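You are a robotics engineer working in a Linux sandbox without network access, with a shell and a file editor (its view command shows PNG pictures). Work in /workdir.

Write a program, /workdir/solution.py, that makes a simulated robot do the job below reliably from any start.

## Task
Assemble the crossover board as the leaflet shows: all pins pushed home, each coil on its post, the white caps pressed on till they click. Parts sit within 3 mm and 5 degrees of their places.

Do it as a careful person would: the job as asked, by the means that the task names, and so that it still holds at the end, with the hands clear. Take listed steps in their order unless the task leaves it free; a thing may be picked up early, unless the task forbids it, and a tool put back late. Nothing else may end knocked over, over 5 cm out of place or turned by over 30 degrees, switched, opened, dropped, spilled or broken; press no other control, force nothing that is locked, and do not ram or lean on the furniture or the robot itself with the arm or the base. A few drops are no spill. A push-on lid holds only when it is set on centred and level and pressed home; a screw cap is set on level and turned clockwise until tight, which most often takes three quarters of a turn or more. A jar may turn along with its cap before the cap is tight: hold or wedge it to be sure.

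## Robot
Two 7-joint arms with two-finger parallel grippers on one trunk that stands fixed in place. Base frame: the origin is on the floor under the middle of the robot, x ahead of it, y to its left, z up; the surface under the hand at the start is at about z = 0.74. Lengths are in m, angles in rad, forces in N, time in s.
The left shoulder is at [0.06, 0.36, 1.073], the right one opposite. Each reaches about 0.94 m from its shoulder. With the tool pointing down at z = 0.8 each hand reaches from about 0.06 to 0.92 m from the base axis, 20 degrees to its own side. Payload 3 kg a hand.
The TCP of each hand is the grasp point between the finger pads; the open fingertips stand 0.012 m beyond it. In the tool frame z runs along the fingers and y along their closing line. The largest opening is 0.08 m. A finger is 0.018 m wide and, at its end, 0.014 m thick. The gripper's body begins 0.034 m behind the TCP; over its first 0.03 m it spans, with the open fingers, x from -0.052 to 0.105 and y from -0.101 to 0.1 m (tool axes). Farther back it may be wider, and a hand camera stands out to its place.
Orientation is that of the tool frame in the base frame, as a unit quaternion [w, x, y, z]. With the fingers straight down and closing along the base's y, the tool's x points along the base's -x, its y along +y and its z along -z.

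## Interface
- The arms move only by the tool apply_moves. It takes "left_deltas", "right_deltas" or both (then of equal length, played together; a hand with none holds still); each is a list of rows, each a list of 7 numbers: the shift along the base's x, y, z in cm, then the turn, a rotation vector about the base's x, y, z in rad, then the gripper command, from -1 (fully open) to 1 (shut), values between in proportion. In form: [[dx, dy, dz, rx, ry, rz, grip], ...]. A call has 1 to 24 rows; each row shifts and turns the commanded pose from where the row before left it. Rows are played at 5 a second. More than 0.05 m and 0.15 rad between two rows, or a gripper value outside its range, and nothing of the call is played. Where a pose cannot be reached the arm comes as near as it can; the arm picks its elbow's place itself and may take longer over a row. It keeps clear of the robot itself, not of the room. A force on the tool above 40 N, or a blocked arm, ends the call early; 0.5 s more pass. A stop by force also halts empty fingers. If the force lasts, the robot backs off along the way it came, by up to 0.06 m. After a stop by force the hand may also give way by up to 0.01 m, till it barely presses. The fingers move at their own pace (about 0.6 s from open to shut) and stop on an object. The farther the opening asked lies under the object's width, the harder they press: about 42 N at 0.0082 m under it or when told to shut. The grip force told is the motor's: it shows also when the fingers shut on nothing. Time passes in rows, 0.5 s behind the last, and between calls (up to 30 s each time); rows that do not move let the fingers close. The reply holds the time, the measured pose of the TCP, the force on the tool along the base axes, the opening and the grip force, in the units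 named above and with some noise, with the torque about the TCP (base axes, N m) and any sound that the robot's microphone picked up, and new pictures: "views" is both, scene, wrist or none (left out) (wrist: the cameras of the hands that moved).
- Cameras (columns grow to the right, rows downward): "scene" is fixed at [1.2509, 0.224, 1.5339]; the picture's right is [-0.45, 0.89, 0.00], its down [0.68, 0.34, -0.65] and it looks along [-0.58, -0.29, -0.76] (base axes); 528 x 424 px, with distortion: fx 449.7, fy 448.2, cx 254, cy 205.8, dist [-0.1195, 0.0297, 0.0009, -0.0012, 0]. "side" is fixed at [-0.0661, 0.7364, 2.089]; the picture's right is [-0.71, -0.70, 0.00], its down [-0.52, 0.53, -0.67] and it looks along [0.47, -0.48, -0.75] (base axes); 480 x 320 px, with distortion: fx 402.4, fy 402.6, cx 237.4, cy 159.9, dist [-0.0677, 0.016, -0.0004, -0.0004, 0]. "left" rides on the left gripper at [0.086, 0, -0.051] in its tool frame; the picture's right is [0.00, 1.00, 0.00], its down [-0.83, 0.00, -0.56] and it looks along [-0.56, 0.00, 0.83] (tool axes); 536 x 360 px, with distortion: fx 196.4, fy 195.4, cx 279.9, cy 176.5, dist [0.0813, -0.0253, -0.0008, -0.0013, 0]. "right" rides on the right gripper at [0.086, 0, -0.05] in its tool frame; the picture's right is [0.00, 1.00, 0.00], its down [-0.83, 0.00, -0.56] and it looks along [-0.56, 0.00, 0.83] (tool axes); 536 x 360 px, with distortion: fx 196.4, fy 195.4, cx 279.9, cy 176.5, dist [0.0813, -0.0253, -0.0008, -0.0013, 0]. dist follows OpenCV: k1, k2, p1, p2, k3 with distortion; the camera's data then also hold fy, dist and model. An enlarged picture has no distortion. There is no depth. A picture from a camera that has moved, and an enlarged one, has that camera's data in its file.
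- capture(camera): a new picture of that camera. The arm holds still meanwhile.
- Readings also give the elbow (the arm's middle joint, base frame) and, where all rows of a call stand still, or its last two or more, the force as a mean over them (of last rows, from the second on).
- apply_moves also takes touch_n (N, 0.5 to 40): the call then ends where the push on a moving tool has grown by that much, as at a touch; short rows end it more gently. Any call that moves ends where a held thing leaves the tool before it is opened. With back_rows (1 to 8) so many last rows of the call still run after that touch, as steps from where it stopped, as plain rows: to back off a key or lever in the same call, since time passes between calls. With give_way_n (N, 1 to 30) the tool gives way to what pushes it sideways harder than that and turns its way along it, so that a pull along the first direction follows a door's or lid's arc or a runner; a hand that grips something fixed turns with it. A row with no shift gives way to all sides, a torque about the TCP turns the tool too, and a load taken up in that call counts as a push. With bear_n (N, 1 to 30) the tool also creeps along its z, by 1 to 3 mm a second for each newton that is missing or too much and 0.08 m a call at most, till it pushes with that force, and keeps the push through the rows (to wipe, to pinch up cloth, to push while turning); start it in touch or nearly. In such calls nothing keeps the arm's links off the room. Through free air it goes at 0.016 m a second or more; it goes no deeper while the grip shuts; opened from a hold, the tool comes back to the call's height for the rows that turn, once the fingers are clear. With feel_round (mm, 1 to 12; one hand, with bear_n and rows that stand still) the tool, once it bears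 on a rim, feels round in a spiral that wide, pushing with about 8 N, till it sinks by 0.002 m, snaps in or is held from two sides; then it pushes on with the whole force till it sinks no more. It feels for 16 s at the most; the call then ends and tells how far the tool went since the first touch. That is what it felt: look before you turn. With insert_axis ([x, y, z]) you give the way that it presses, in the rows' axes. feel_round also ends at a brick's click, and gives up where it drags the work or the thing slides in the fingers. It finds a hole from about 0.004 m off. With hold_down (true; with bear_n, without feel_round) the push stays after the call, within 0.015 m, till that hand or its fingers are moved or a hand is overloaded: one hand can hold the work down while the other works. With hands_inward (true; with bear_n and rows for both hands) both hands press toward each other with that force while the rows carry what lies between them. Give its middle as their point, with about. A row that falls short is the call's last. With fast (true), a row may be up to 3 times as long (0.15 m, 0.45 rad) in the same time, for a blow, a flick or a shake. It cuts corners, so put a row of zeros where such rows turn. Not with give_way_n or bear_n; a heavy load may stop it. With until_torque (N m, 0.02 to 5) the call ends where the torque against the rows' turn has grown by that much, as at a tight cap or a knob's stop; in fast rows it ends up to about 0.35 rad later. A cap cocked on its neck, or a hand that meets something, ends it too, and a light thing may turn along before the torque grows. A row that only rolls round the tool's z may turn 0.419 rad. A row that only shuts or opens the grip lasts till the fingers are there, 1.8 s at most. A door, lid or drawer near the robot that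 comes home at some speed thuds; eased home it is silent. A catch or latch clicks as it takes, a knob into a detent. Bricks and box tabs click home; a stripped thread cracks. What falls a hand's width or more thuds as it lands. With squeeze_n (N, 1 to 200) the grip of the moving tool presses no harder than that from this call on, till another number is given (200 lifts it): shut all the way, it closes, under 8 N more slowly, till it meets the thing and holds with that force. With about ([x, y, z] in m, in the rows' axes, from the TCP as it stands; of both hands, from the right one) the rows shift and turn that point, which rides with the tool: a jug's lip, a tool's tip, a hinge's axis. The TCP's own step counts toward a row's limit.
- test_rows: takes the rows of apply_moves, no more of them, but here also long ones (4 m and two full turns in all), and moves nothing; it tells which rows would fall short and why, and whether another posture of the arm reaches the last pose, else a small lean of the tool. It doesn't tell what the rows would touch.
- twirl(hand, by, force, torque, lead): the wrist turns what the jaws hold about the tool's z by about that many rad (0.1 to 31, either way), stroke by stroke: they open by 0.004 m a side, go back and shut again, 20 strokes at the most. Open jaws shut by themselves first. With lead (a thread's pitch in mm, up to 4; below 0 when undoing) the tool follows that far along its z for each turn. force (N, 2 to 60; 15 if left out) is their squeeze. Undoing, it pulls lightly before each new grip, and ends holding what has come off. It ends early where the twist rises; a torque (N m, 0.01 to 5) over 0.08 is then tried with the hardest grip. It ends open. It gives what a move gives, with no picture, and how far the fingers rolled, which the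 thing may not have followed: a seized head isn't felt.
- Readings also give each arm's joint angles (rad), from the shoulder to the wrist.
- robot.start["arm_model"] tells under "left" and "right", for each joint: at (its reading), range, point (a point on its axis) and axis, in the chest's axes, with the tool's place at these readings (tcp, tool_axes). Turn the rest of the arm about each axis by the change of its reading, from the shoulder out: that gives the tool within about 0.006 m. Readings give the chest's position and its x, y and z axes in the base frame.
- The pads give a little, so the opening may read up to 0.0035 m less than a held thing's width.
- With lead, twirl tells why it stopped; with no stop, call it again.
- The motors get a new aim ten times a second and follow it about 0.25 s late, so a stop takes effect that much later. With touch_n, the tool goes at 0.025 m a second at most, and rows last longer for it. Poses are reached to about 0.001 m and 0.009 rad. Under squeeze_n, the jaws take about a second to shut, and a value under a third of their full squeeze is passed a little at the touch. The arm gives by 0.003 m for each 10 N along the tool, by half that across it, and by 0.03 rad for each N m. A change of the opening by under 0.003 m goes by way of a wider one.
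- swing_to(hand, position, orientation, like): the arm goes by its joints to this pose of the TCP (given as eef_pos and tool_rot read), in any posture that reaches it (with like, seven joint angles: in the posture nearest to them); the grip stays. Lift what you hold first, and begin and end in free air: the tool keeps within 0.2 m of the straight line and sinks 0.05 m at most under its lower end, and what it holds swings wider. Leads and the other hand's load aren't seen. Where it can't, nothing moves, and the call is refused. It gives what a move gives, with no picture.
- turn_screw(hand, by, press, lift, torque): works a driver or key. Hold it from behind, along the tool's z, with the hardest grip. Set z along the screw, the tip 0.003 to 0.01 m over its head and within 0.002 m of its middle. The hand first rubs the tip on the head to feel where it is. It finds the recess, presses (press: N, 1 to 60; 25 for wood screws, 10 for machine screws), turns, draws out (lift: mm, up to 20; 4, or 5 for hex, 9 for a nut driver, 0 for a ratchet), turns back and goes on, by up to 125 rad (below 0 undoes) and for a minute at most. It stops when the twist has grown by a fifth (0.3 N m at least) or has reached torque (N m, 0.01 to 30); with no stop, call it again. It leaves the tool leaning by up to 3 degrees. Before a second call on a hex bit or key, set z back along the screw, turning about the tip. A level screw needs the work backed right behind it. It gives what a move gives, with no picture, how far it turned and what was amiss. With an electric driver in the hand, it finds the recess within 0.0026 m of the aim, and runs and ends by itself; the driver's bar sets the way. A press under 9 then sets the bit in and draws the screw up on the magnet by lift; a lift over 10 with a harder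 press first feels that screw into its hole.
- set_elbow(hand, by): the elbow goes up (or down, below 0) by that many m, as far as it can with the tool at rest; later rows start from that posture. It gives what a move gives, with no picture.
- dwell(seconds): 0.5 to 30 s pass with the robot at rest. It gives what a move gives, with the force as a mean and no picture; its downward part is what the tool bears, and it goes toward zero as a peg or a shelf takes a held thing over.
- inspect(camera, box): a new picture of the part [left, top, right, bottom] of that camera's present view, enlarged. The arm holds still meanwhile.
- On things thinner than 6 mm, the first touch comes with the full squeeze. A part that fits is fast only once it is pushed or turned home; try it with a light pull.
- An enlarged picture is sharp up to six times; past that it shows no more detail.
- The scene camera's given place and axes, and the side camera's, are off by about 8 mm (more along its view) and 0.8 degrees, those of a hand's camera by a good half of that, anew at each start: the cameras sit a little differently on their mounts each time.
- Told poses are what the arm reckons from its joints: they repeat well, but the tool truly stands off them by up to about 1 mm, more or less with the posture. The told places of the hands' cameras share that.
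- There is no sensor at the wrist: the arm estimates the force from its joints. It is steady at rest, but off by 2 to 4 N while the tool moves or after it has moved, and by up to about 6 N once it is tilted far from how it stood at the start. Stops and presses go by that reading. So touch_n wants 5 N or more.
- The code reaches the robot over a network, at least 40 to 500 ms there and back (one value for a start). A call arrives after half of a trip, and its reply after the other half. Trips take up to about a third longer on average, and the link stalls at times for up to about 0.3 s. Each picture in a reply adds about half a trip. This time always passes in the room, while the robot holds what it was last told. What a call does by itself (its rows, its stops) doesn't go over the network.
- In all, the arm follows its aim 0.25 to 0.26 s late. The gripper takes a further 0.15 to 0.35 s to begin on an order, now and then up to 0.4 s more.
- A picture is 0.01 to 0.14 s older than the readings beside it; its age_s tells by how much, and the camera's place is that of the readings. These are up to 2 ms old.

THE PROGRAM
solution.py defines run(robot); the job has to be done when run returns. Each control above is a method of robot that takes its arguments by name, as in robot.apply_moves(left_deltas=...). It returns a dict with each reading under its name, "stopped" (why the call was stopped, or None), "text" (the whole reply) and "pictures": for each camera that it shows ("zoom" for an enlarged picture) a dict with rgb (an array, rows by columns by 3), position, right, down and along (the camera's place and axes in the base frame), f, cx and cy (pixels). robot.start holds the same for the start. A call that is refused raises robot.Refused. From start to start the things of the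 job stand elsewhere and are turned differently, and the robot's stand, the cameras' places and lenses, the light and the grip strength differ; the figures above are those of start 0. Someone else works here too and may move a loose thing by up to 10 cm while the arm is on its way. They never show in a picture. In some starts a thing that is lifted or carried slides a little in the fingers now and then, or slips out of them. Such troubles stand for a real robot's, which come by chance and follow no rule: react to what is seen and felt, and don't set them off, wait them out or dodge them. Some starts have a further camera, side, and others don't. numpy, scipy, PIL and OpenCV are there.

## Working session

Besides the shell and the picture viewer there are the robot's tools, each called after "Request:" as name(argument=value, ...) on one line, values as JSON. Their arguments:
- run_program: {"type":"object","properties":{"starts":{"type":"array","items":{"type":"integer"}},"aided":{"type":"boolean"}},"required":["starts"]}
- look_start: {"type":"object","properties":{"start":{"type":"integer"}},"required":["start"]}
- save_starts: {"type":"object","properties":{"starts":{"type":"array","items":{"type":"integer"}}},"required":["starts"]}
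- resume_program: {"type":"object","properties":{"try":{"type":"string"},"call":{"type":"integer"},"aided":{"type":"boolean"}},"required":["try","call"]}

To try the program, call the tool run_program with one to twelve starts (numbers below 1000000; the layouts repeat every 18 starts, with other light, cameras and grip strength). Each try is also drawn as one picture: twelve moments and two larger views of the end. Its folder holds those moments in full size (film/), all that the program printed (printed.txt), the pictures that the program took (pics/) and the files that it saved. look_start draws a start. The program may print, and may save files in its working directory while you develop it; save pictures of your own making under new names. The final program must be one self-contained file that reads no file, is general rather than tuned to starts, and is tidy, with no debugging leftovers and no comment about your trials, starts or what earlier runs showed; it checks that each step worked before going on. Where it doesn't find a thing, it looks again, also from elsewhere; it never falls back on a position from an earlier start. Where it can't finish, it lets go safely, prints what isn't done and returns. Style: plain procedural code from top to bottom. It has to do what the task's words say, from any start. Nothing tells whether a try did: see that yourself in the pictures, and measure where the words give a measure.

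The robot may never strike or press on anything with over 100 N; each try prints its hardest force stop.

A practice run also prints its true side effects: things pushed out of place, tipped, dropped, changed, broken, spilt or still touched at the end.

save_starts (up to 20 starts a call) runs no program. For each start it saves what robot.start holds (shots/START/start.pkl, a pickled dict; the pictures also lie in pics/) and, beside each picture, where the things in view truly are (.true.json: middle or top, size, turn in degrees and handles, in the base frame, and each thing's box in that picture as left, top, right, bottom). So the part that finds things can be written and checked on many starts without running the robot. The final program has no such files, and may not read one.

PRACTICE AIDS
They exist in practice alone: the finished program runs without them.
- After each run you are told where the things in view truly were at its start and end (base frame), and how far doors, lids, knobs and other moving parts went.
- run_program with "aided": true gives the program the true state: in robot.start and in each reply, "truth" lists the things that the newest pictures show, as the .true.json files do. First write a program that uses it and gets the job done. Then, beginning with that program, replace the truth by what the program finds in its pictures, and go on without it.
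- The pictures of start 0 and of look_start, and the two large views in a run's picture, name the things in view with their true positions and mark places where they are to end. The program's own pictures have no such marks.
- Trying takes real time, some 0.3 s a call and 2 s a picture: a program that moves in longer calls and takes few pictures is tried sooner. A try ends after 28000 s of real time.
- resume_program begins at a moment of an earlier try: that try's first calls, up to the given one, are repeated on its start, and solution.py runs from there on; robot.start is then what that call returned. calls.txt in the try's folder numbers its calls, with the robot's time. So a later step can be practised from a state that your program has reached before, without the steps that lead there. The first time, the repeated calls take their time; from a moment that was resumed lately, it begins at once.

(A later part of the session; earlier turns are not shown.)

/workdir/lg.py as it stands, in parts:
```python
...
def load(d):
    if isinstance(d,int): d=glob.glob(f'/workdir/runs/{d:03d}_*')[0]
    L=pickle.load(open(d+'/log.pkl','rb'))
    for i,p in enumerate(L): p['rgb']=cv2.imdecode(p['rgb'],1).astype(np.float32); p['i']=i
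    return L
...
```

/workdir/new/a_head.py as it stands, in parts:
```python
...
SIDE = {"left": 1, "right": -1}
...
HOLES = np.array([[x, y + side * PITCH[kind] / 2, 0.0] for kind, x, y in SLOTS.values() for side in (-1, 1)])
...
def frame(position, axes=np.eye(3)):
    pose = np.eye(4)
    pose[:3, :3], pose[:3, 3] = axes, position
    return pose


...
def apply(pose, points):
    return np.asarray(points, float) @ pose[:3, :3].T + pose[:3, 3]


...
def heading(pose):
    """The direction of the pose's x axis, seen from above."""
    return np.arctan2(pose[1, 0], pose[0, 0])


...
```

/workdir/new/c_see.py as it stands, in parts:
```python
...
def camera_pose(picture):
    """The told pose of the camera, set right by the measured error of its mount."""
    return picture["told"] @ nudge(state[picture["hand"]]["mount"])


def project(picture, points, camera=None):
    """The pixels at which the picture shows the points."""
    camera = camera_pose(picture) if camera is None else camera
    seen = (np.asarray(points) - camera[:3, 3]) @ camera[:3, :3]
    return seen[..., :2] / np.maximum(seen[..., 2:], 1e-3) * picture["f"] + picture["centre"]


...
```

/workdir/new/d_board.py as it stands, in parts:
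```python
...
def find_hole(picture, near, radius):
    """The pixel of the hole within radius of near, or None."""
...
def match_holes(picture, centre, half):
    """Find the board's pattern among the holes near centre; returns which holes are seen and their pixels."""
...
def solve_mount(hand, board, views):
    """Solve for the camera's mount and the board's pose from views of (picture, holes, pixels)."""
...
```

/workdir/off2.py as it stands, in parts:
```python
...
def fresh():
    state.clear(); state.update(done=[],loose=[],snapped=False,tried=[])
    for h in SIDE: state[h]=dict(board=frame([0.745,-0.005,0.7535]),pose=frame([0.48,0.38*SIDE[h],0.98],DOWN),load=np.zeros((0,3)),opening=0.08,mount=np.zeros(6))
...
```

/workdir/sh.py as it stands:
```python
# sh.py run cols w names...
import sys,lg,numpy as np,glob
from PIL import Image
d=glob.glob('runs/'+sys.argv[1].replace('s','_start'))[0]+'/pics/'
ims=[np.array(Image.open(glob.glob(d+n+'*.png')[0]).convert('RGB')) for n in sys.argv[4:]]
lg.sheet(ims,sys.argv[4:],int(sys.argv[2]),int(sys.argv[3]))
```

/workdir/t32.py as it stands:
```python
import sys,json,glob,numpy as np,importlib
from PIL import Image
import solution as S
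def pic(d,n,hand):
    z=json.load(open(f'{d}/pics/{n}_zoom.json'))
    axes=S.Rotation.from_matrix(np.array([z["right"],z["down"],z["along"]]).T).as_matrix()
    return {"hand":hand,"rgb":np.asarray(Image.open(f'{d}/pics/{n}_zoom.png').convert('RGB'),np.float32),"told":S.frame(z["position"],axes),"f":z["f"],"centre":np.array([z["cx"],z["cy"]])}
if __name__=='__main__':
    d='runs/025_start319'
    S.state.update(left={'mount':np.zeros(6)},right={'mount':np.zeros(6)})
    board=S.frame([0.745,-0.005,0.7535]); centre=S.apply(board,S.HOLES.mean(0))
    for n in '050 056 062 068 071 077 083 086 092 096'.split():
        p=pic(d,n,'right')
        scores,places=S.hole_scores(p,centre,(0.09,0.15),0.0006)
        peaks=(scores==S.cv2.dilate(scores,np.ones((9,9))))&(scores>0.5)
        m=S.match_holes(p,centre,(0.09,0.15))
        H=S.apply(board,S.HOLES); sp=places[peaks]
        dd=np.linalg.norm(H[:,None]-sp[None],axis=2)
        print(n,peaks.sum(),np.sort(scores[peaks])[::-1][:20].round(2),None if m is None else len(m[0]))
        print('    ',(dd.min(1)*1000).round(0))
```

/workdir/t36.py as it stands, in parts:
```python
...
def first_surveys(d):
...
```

```bash
cd /workdir; python3 - <<'E'
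import glob,json,os,numpy as np
for s in (331,326):
    d=f'runs/035_start{s}'
    names=sorted((os.path.basename(f).split('_')[0] for f in glob.glob(d+'/pics/*_zoom.png')),key=int)
    ins=[l.split()[0] for l in open(d+'/calls.txt') if 'inspect' in l]
    print(s,len(names),len(ins))
    out=[]
    for n,c in list(zip(names,ins))[17:]:
        z=json.load(open(f'{d}/pics/{n}_zoom.json')); p=z['position']; out.append(f"{n}/{c}:{p[0]:.2f},{p[1]:.2f},{p[2]:.2f}")
    print(' '.join(out[:75]))
E
```

```text
331 245 245
118/97:0.73,-0.28,1.07 125/103:0.82,-0.41,0.87 132/109:0.74,-0.09,0.88 144/119:0.73,-0.28,1.07 151/125:0.77,-0.43,0.87 157/130:0.74,-0.18,0.88 168/140:0.73,-0.28,1.07 174/145:0.79,-0.34,0.87 181/151:0.69,-0.05,0.89 192/161:0.73,-0.28,1.07 199/167:0.87,-0.39,0.87 206/173:0.69,-0.13,0.89 216/182:0.73,-0.28,1.07 221/187:0.84,-0.32,0.87 228/193:0.69,-0.19,0.88 239/203:0.73,-0.28,1.07 245/209:0.94,-0.33,0.89 253/216:0.73,-0.06,0.91 266/228:0.73,-0.28,1.07 276/237:0.75,-0.26,0.87 282/243:0.59,0.09,0.89 302/261:0.73,0.24,1.07 307/266:0.65,0.25,0.89 323/281:0.84,-0.11,0.92 329/286:0.84,-0.12,0.85 340/297:0.73,0.24,1.07 348/304:0.70,0.39,0.84 355/311:0.72,0.06,0.86 361/316:0.72,0.06,0.81 369/324:0.73,0.24,1.07 376/331:0.78,0.24,0.84 382/336:0.72,0.15,0.86 388/342:0.72,0.15,0.86 396/349:0.72,0.15,0.86 405/357:0.77,0.24,0.86 414/365:0.70,0.22,1.01 418/369:0.77,0.24,0.85 421/372:0.78,0.15,0.85 425/376:0.84,0.27,0.85 430/380:0.80,0.27,0.83 440/390:0.70,0.22,1.01 444/394:0.77,0.26,0.85 447/397:0.78,0.18,0.85 452/401:0.84,0.30,0.85 456/405:0.79,0.27,0.83 462/411:0.72,0.15,0.86 470/418:0.72,0.15,0.86 477/425:0.72,0.15,0.86 484/431:0.79,0.27,0.86 493/440:0.70,0.24,1.01 497/444:0.77,0.26,0.85 500/447:0.78,0.18,0.85 504/451:0.84,0.29,0.85 509/455:0.77,0.23,0.84 518/464:0.70,0.24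,1.01 522/468:0.77,0.26,0.85 525/471:0.78,0.18,0.85 529/475:0.84,0.30,0.85 534/479:0.78,0.26,0.83 539/484:0.71,0.15,0.86 546/491:0.71,0.15,0.86 553/497:0.72,0.15,0.86 559/503:0.78,0.25,0.86 567/511:0.70,0.25,1.01 571/515:0.77,0.26,0.85 575/518:0.78,0.18,0.85 579/522:0.84,0.30,0.85 583/526:0.77,0.24,0.84 588/531:0.72,0.15,0.86 595/537:0.72,0.15,0.87 602/544:0.72,0.15,0.86 609/550:0.77,0.24,0.86 617/558:0.70,0.25,1.01 621/562:0.77,0.26,0.85 624/565:0.78,0.18,0.85
326 89 89
113/94:0.73,-0.27,1.07 119/100:0.60,-0.41,0.87 127/106:0.74,-0.09,0.88 138/115:0.73,-0.27,1.07 144/121:0.58,-0.32,0.87 150/126:0.74,-0.18,0.88 162/136:0.73,-0.28,1.07 167/141:0.63,-0.34,0.87 173/146:0.69,-0.04,0.88 185/156:0.73,-0.28,1.07 191/162:0.65,-0.43,0.87 199/169:0.69,-0.13,0.89 213/181:0.73,-0.28,1.07 218/186:0.68,-0.36,0.87 224/191:0.69,-0.19,0.88 237/203:0.73,-0.28,1.07 244/210:0.65,-0.40,0.87 257/222:0.69,-0.37,1.01 264/228:0.73,-0.28,1.07 270/234:0.64,-0.31,1.01 273/237:0.63,-0.05,1.01 284/247:0.73,0.24,1.07 295/257:0.55,-0.02,1.01 304/265:0.63,0.05,1.01 311/272:0.59,-0.21,1.01 314/275:0.58,-0.42,1.01 317/278:0.70,-0.23,1.01 321/281:0.71,-0.41,1.01 325/285:0.78,-0.45,0.86 328/288:0.79,-0.37,0.86 332/292:0.86,-0.48,0.86 341/300:0.81,-0.38,0.82 354/312:0.56,-0.12,0.85 366/324:0.57,-0.05,1.01 370/328:0.55,-0.09,0.86 374/331:0.53,-0.01,0.86 379/336:0.63,-0.10,0.86 389/346:0.61,-0.04,0.90 418/373:0.54,-0.17,0.83 437/392:0.53,-0.18,0.83 461/415:0.56,-0.15,0.83 476/429:0.58,-0.24,1.01 480/433:0.56,-0.27,0.87 483/436:0.56,-0.19,0.87 490/442:0.63,-0.31,0.87 494/446:0.54,-0.28,0.87 499/451:0.63,-0.06,0.89 506/457:0.64,-0.07,0.89 516/467:0.73,-0.28,1.07 521/472:0.73,-0.38,0.87 528/478:0.69,0.01,0.89 543/493:0.73,0.24,1.07 558/507:0.64,0.13,0.81 567/516:0.74,-0.18,0.83 571/520:0.74,-0.18,0.77 588/536:0.73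,0.24,1.07 595/543:0.72,0.36,0.84 600/548:0.72,0.06,0.86 605/552:0.72,0.06,0.81 613/560:0.73,0.23,1.07 620/567:0.77,0.26,0.85 625/572:0.74,0.16,0.87 630/577:0.75,0.16,0.81 637/583:0.73,0.23,1.07 648/594:0.53,0.12,0.85 654/600:0.75,-0.17,0.87 668/613:0.73,0.23,1.07 675/620:0.54,0.29,0.84 682/627:0.74,0.07,0.86 696/641:0.73,0.24,1.07 703/647:0.59,0.27,0.85 708/652:0.75,0.16,0.87
```

View /workdir/runs/035_start331/film.png

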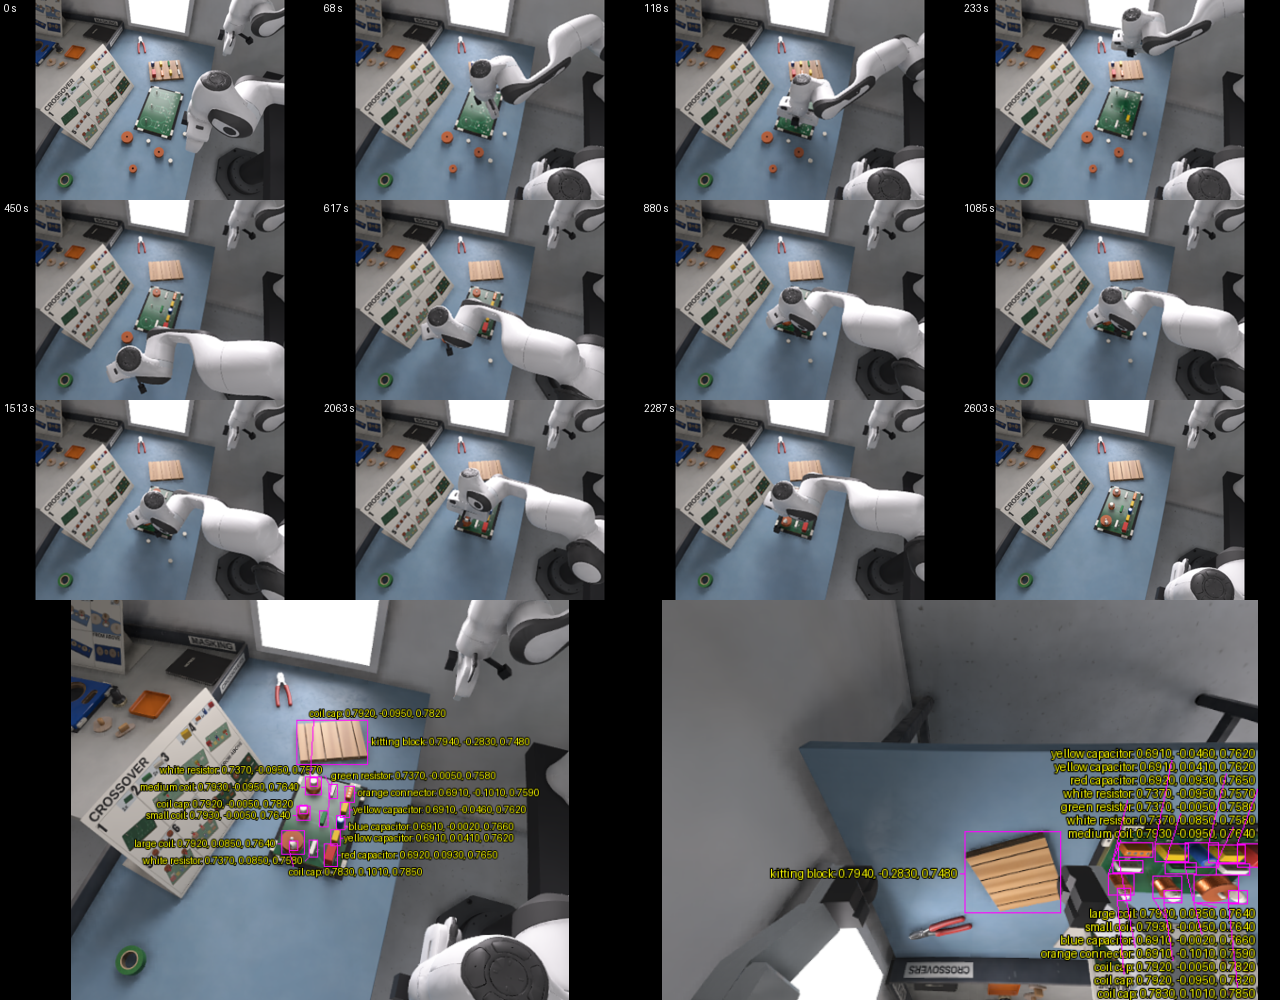

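```bash
cd /workdir && python3 sh.py 025s319 3 440 003 >/dev/null; python3 sh.py 035s331 3 440 003 007 323 329 355 361 376 382 388 396 462 470 && sed -n 330,352p runs/035_start331/calls.txt | tr '\n' ';'; python3 - <<'E'
from t36 import *
for s in (331,326,334):
    for h,(name,b,mount,cnt) in first_surveys(f'runs/035_start{s}').items(): print(s,h,b[:3,3].round(4),np.degrees(heading(b)).round(2),(mount*1000).round(1),cnt)
E
```

```text
330 493.7 s apply_moves;331 493.9 s inspect;332 497.2 s apply_moves;333 499.2 s apply_moves;334 501.2 s apply_moves;335 503.2 s apply_moves;336 503.4 s inspect;337 505.9 s apply_moves;338 507.4 s apply_moves;339 524.8 s apply_moves;340 526.1 s apply_moves;341 527.4 s apply_moves;342 527.7 s inspect;343 530.2 s apply_moves;344 531.1 s apply_moves;345 532.8 s apply_moves;346 550.1 s apply_moves;347 551.4 s apply_moves;348 552.8 s apply_moves;349 553.0 s inspect;350 555.5 s apply_moves;351 556.4 s apply_moves;352 557.4 s apply_moves;331 left [ 0.7431 -0.0022  0.7534] 3.16 [ -3.5   3.5   2.4   5.2  17.4 -42.6] [16, 16, 16, 16, 15, 15]
331 right [ 0.7457 -0.0054  0.7536] -0.46 [ 2.7  2.3  3.5  0.7 -2.4  3.9] [16, 16, 16, 16, 14, 14]
326 left [ 0.7431 -0.0043  0.7534] 0.32 [-1.8 -3.  -3.3  2.1 -4.7 -1.2] [16, 16, 16, 16, 16, 15]
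326 right [ 0.7447 -0.0033  0.753 ] 0.84 [ -5.    5.    5.6 -11.8   4.8 -13.4] [16, 16, 16, 16, 14, 14]
334 left [ 0.7454 -0.0029  0.7533] -0.04 [ 4.8 -0.9 -0.8 -2.6  7.4  2. ] [16, 16, 16, 16, 15, 14]
334 right [ 0.7448 -0.0037  0.754 ] -0.0 [-0.9  0.1  3.7  1.5  0.5  4.3] [16, 16, 16, 16, 15, 14]
```

View /workdir/pics/m.png

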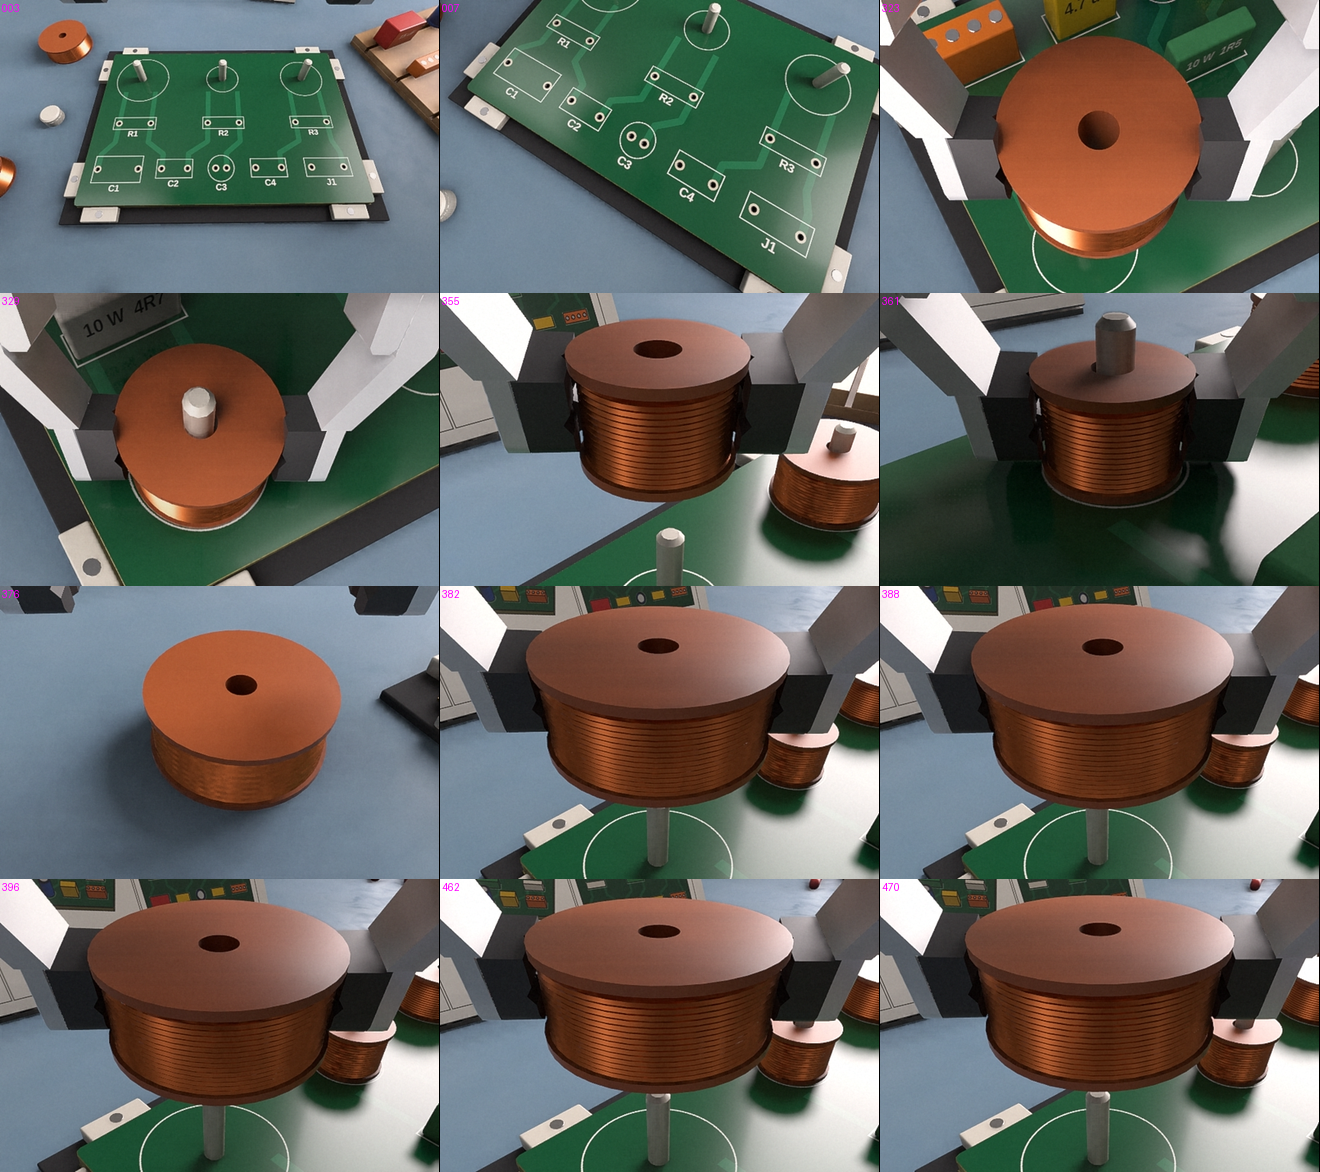

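```bash
cd /workdir && cat > t40.py <<'E'
# cache the calibration views of all runs
from t36 import *
def cal_views(d):
    fresh(); names=sorted((os.path.basename(f).split('_')[0] for f in glob.glob(d+'/pics/*_zoom.png')),key=int)
    out={}; k=1; board=frame([0.745,-0.005,0.7535]); centre=apply(board,HOLES.mean(0))
    for h in SIDE:
        views=[]
        while k<len(names):
            p=pic(d,names[k],h); p['age']=json.load(open(f'{d}/pics/{names[k]}_zoom.json'))['age_s']; k+=1
            if abs(camera_pose(p)[1,3])>0.2 and camera_pose(p)[2,3]>1.0: break
            m=match_holes(p,centre,(0.09,0.15)); views+=[(p,*m)] if m else []
        if len(views)<4: continue
        b,_=solve_mount(h,board,views)
        for i,(p,holes,pixels) in enumerate(views):
            finer=[find_hole(p,hole,0.002) for hole in apply(b,holes)]
            views[i]=({a:c for a,c in p.items() if a!='rgb'},holes,np.array([o if n is None else n for o,n in zip(pixels,finer)]))
        out[h]=views
    return out
if __name__=='__main__':
    C={}
    for d in sorted(sum([glob.glob(f'runs/{r}_*') for r in ('016','017','018','021','022','023','025','034','035')],[])):
        C[d]=cal_views(d)
    pickle.dump(C,open('cal.pkl','wb'))
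E
python3 t40.py; cat > t41.py <<'E'
from off2 import *
C=pickle.load(open('cal.pkl','rb')); R=[]
board=frame([0.745,-0.005,0.7535])
for d,v in C.items():
    if len(v)<2: continue
    fresh(); r=[]
    for h in SIDE:
        b,miss=solve_mount(h,board,v[h]); r+=[np.degrees(heading(b)),miss]
        if d.endswith('035_start331') or miss>0.4:
            print(d,h,round(r[-2],2),round(miss,2))
            for p,holes,px in v[h]:
                e=project(p,apply(b,holes))-px; print('   ',p['age'],e.mean(0).round(2),e.std(0).round(2))
    R.append(r)
R=np.array(R); print(len(R)); print(np.percentile(R,[0,5,25,50,75,95,100],axis=0).round(2)); print(np.sort(np.abs(R[:,0]-R[:,2]))[-8:].round(2))
E
python3 t41.py
```

```text
runs/035_start331 left 3.03 0.51
    0.037 [1.09 0.42] [0.32 0.27]
    0.05 [-1.65 -2.1 ] [0.63 1.33]
    0.022 [-0.16  0.15] [0.26 0.34]
    0.045 [0.03 0.12] [0.11 0.35]
    0.04 [ 1.39 -0.67] [0.29 0.49]
    0.044 [-0.56  0.35] [0.36 0.34]
runs/035_start331 right -0.4 0.11
    0.028 [-0.01  0.13] [0.11 0.07]
    0.054 [ 0.2  -0.26] [0.16 0.19]
    0.027 [-0.13  0.  ] [0.18 0.08]
    0.034 [-0.06  0.11] [0.13 0.12]
    0.028 [-0.06 -0.04] [0.04 0.12]
    0.022 [0.09 0.04] [0.04 0.13]
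96
[[-0.66  0.08 -1.07  0.08]
 [-0.47  0.09 -0.67  0.09]
 [-0.18  0.12 -0.23  0.11]
 [ 0.01  0.14 -0.03  0.13]
 [ 0.23  0.16  0.17  0.16]
 [ 0.55  0.22  0.53  0.22]
 [ 3.03  0.51  0.8   0.27]]
[0.69 0.81 0.87 0.94 0.98 1.06 1.65 3.43]
```

```bash
cd /workdir && cat new/d_board.py && cat t41.py && cat t40.py
```

```text
# ---------------------------------------------------------------- the board and the cameras' mounts

def hole_scores(picture, centre, half, cell):
    """How much each place near centre looks like a dark hole in a light pad, on the green or in glare."""
    n = int(round(0.0040 / cell))
    r = np.hypot(*np.meshgrid(np.arange(-n, n + 1), np.arange(-n, n + 1))) * cell
    blur = max(0.0003, 0.8 * pixel_size(picture, centre)) / cell
    flat, places = plan_view(picture, picture["rgb"][..., 0], centre, np.asarray(half) + n * cell, cell)
    scores = []
    for ground in (-0.6, 0.6):
        pad = np.select([r < 0.0018, r < 0.0034], [-1.0, 1.0], ground).astype(np.float32)
        pad = cv2.GaussianBlur(pad, (0, 0), blur)
        clear = cv2.matchTemplate(flat, pad, cv2.TM_CCOEFF) > 3 * np.abs(pad - pad.mean()).sum()
        scores.append(cv2.matchTemplate(flat, pad, cv2.TM_CCOEFF_NORMED) * clear)
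    return np.maximum(*scores), places[n:-n, n:-n]


def find_hole(picture, near, radius):
    """The pixel of the hole within radius of near, or None."""
    cell = 0.0002
    scores, places = hole_scores(picture, near, radius, cell)
    i, j = np.unravel_index(scores.argmax(), scores.shape)
    if scores[i, j] < 0.55 or not (0 < i < scores.shape[0] - 1 and 0 < j < scores.shape[1] - 1):
        return None
    peak = [(a - c) / (2 * (a + c - 2 * b) - 1e-9) for a, b, c in (scores[i - 1:i + 2, j], scores[i, j - 1:j + 2])]
    return project(picture, places[i, j] + cell * np.array([*peak, 0.0]))


def match_holes(picture, centre, half):
    """Find the board's pattern among the holes near centre; returns which holes are seen and their pixels."""
    scores, places = hole_scores(picture, centre, half, 0.0006)
    peaks = (scores == cv2.dilate(scores, np.ones((9, 9)))) & (scores > 0.5)
    spots = places[peaks][np.argsort(-scores[peaks])[:60]]
    seen, pattern = spots @ [1, 1j, 0], HOLES @ [1, 1j, 0]
    best = np.zeros(len(HOLES), bool), None
    for a, b in [(0, 5), (1, 4), (7, 11), (6, 10), (0, 8), (3, 14), (2, 11)]:
        stretch = (seen[None] - seen[:, None]) / (pattern[b] - pattern[a])
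        for i, j in np.argwhere((np.abs(np.abs(stretch) - 1) < 0.2) & (np.abs(np.angle(stretch)) < 0.8)):
            gaps = np.abs(seen[i] + stretch[i, j] * (pattern - pattern[a])[:, None] - seen)
            if (gaps.min(1) < 0.0025).sum() > best[0].sum():
                best = gaps.min(1) < 0.0025, gaps.argmin(1)
    return (HOLES[best[0]], project(picture, spots[best[1][best[0]]])) if best[0].sum() >= 10 else None


def find_board(hand):
    """The board's rough pose."""
    for x, y, yaw in [(0.73, 0.0, 0.0), (0.70, 0.0, -0.6), (0.62, 0.12, 0.0), (0.62, -0.12, 0.0), (0.78, 0.1, -0.3)]:
        centre = np.array([x, y * SIDE[hand], TABLE + BOARD_RISE])
        picture = look_from(hand, hand_axes(yaw * SIDE[hand]), 0.27, centre, (0.10, 0.17))
        match = match_holes(picture, centre, (0.15, 0.22))
        if match:
            holes, seen = match[0], cast(picture, match[1], centre[2])
            axes = turn("z", np.angle(np.vdot((holes - holes.mean(0)) @ [1, 1j, 0], seen @ [1, 1j, 0])))
            return frame(seen.mean(0) - axes @ holes.mean(0), axes)
    raise Failed("the board was not found")


def solve_mount(hand, board, views):
    """Solve for the camera's mount and the board's pose from views of (picture, holes, pixels)."""
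    def misses(x):
        pose = frame(x[6:9], turn("z", x[9]))
        return np.concatenate([(project(picture, apply(pose, holes), picture["told"] @ nudge(x)) - pixels).ravel()
                               for picture, holes, pixels in views])
    guess = np.r_[state[hand]["mount"], board[:3, 3], heading(board)]
    fit = least_squares(misses, guess, loss="soft_l1", f_scale=0.5, x_scale=0.001)
    state[hand]["mount"] = fit.x[:6]
    debug("mount", hand, [len(v[1]) for v in views], np.round(fit.x * 1000, 2), np.median(np.abs(fit.fun)).round(2))
    return frame(fit.x[6:9], turn("z", fit.x[9])), np.median(np.abs(fit.fun))


def calibrate(hand, board):
    """Look at the holes from several sides, to learn how the camera sits and where this arm finds the board."""
    centre, views = apply(board, HOLES.mean(0)), []
    for yaw, lean, roll in [(-30, -12, 0), (0, 15, 15), (0, 0, -20), (45, -12, 0), (90, -12, 0), (90, 12, -10),
                            (60, -20, 10), (20, -20, 0), (-45, 0, 10), (0, -5, 0)]:
        axes = hand_axes(*np.radians([-yaw * SIDE[hand], lean, -roll * SIDE[hand]]))
        picture = look_from(hand, board[:3, :3] @ axes, 0.20, centre, (0.04, 0.125))
        match = match_holes(picture, centre, (0.09, 0.15))
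        views += [(picture, *match)] if match else []
        if len(views) == 6:
            break
    if len(views) < 4:
        raise Failed(f"the {hand} camera did not see enough of the board's holes")
    board, _ = solve_mount(hand, board, views)
    for k, (picture, holes, pixels) in enumerate(views):
        finer = [find_hole(picture, hole, 0.002) for hole in apply(board, holes)]
        views[k] = picture, holes, np.array([old if new is None else new for old, new in zip(pixels, finer)])
    state[hand]["board"], miss = solve_mount(hand, board, views)
    if miss > 1.0:
        raise Failed(f"the {hand} camera's views of the board do not agree")
from off2 import *
C=pickle.load(open('cal.pkl','rb')); R=[]
board=frame([0.745,-0.005,0.7535])
for d,v in C.items():
    if len(v)<2: continue
    fresh(); r=[]
    for h in SIDE:
        b,miss=solve_mount(h,board,v[h]); r+=[np.degrees(heading(b)),miss]
        if d.endswith('035_start331') or miss>0.4:
            print(d,h,round(r[-2],2),round(miss,2))
            for p,holes,px in v[h]:
                e=project(p,apply(b,holes))-px; print('   ',p['age'],e.mean(0).round(2),e.std(0).round(2))
    R.append(r)
R=np.array(R); print(len(R)); print(np.percentile(R,[0,5,25,50,75,95,100],axis=0).round(2)); print(np.sort(np.abs(R[:,0]-R[:,2]))[-8:].round(2))
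# cache the calibration views of all runs
from t36 import *
def cal_views(d):
    fresh(); names=sorted((os.path.basename(f).split('_')[0] for f in glob.glob(d+'/pics/*_zoom.png')),key=int)
    out={}; k=1; board=frame([0.745,-0.005,0.7535]); centre=apply(board,HOLES.mean(0))
    for h in SIDE:
        views=[]
        while k<len(names):
            p=pic(d,names[k],h); p['age']=json.load(open(f'{d}/pics/{names[k]}_zoom.json'))['age_s']; k+=1
            if abs(camera_pose(p)[1,3])>0.2 and camera_pose(p)[2,3]>1.0: break
            m=match_holes(p,centre,(0.09,0.15)); views+=[(p,*m)] if m else []
        if len(views)<4: continue
        b,_=solve_mount(h,board,views)
        for i,(p,holes,pixels) in enumerate(views):
            finer=[find_hole(p,hole,0.002) for hole in apply(b,holes)]
            views[i]=({a:c for a,c in p.items() if a!='rgb'},holes,np.array([o if n is None else n for o,n in zip(pixels,finer)]))
        out[h]=views
    return out
if __name__=='__main__':
    C={}
    for d in sorted(sum([glob.glob(f'runs/{r}_*') for r in ('016','017','018','021','022','023','025','034','035')],[])):
        C[d]=cal_views(d)
    pickle.dump(C,open('cal.pkl','wb'))
```

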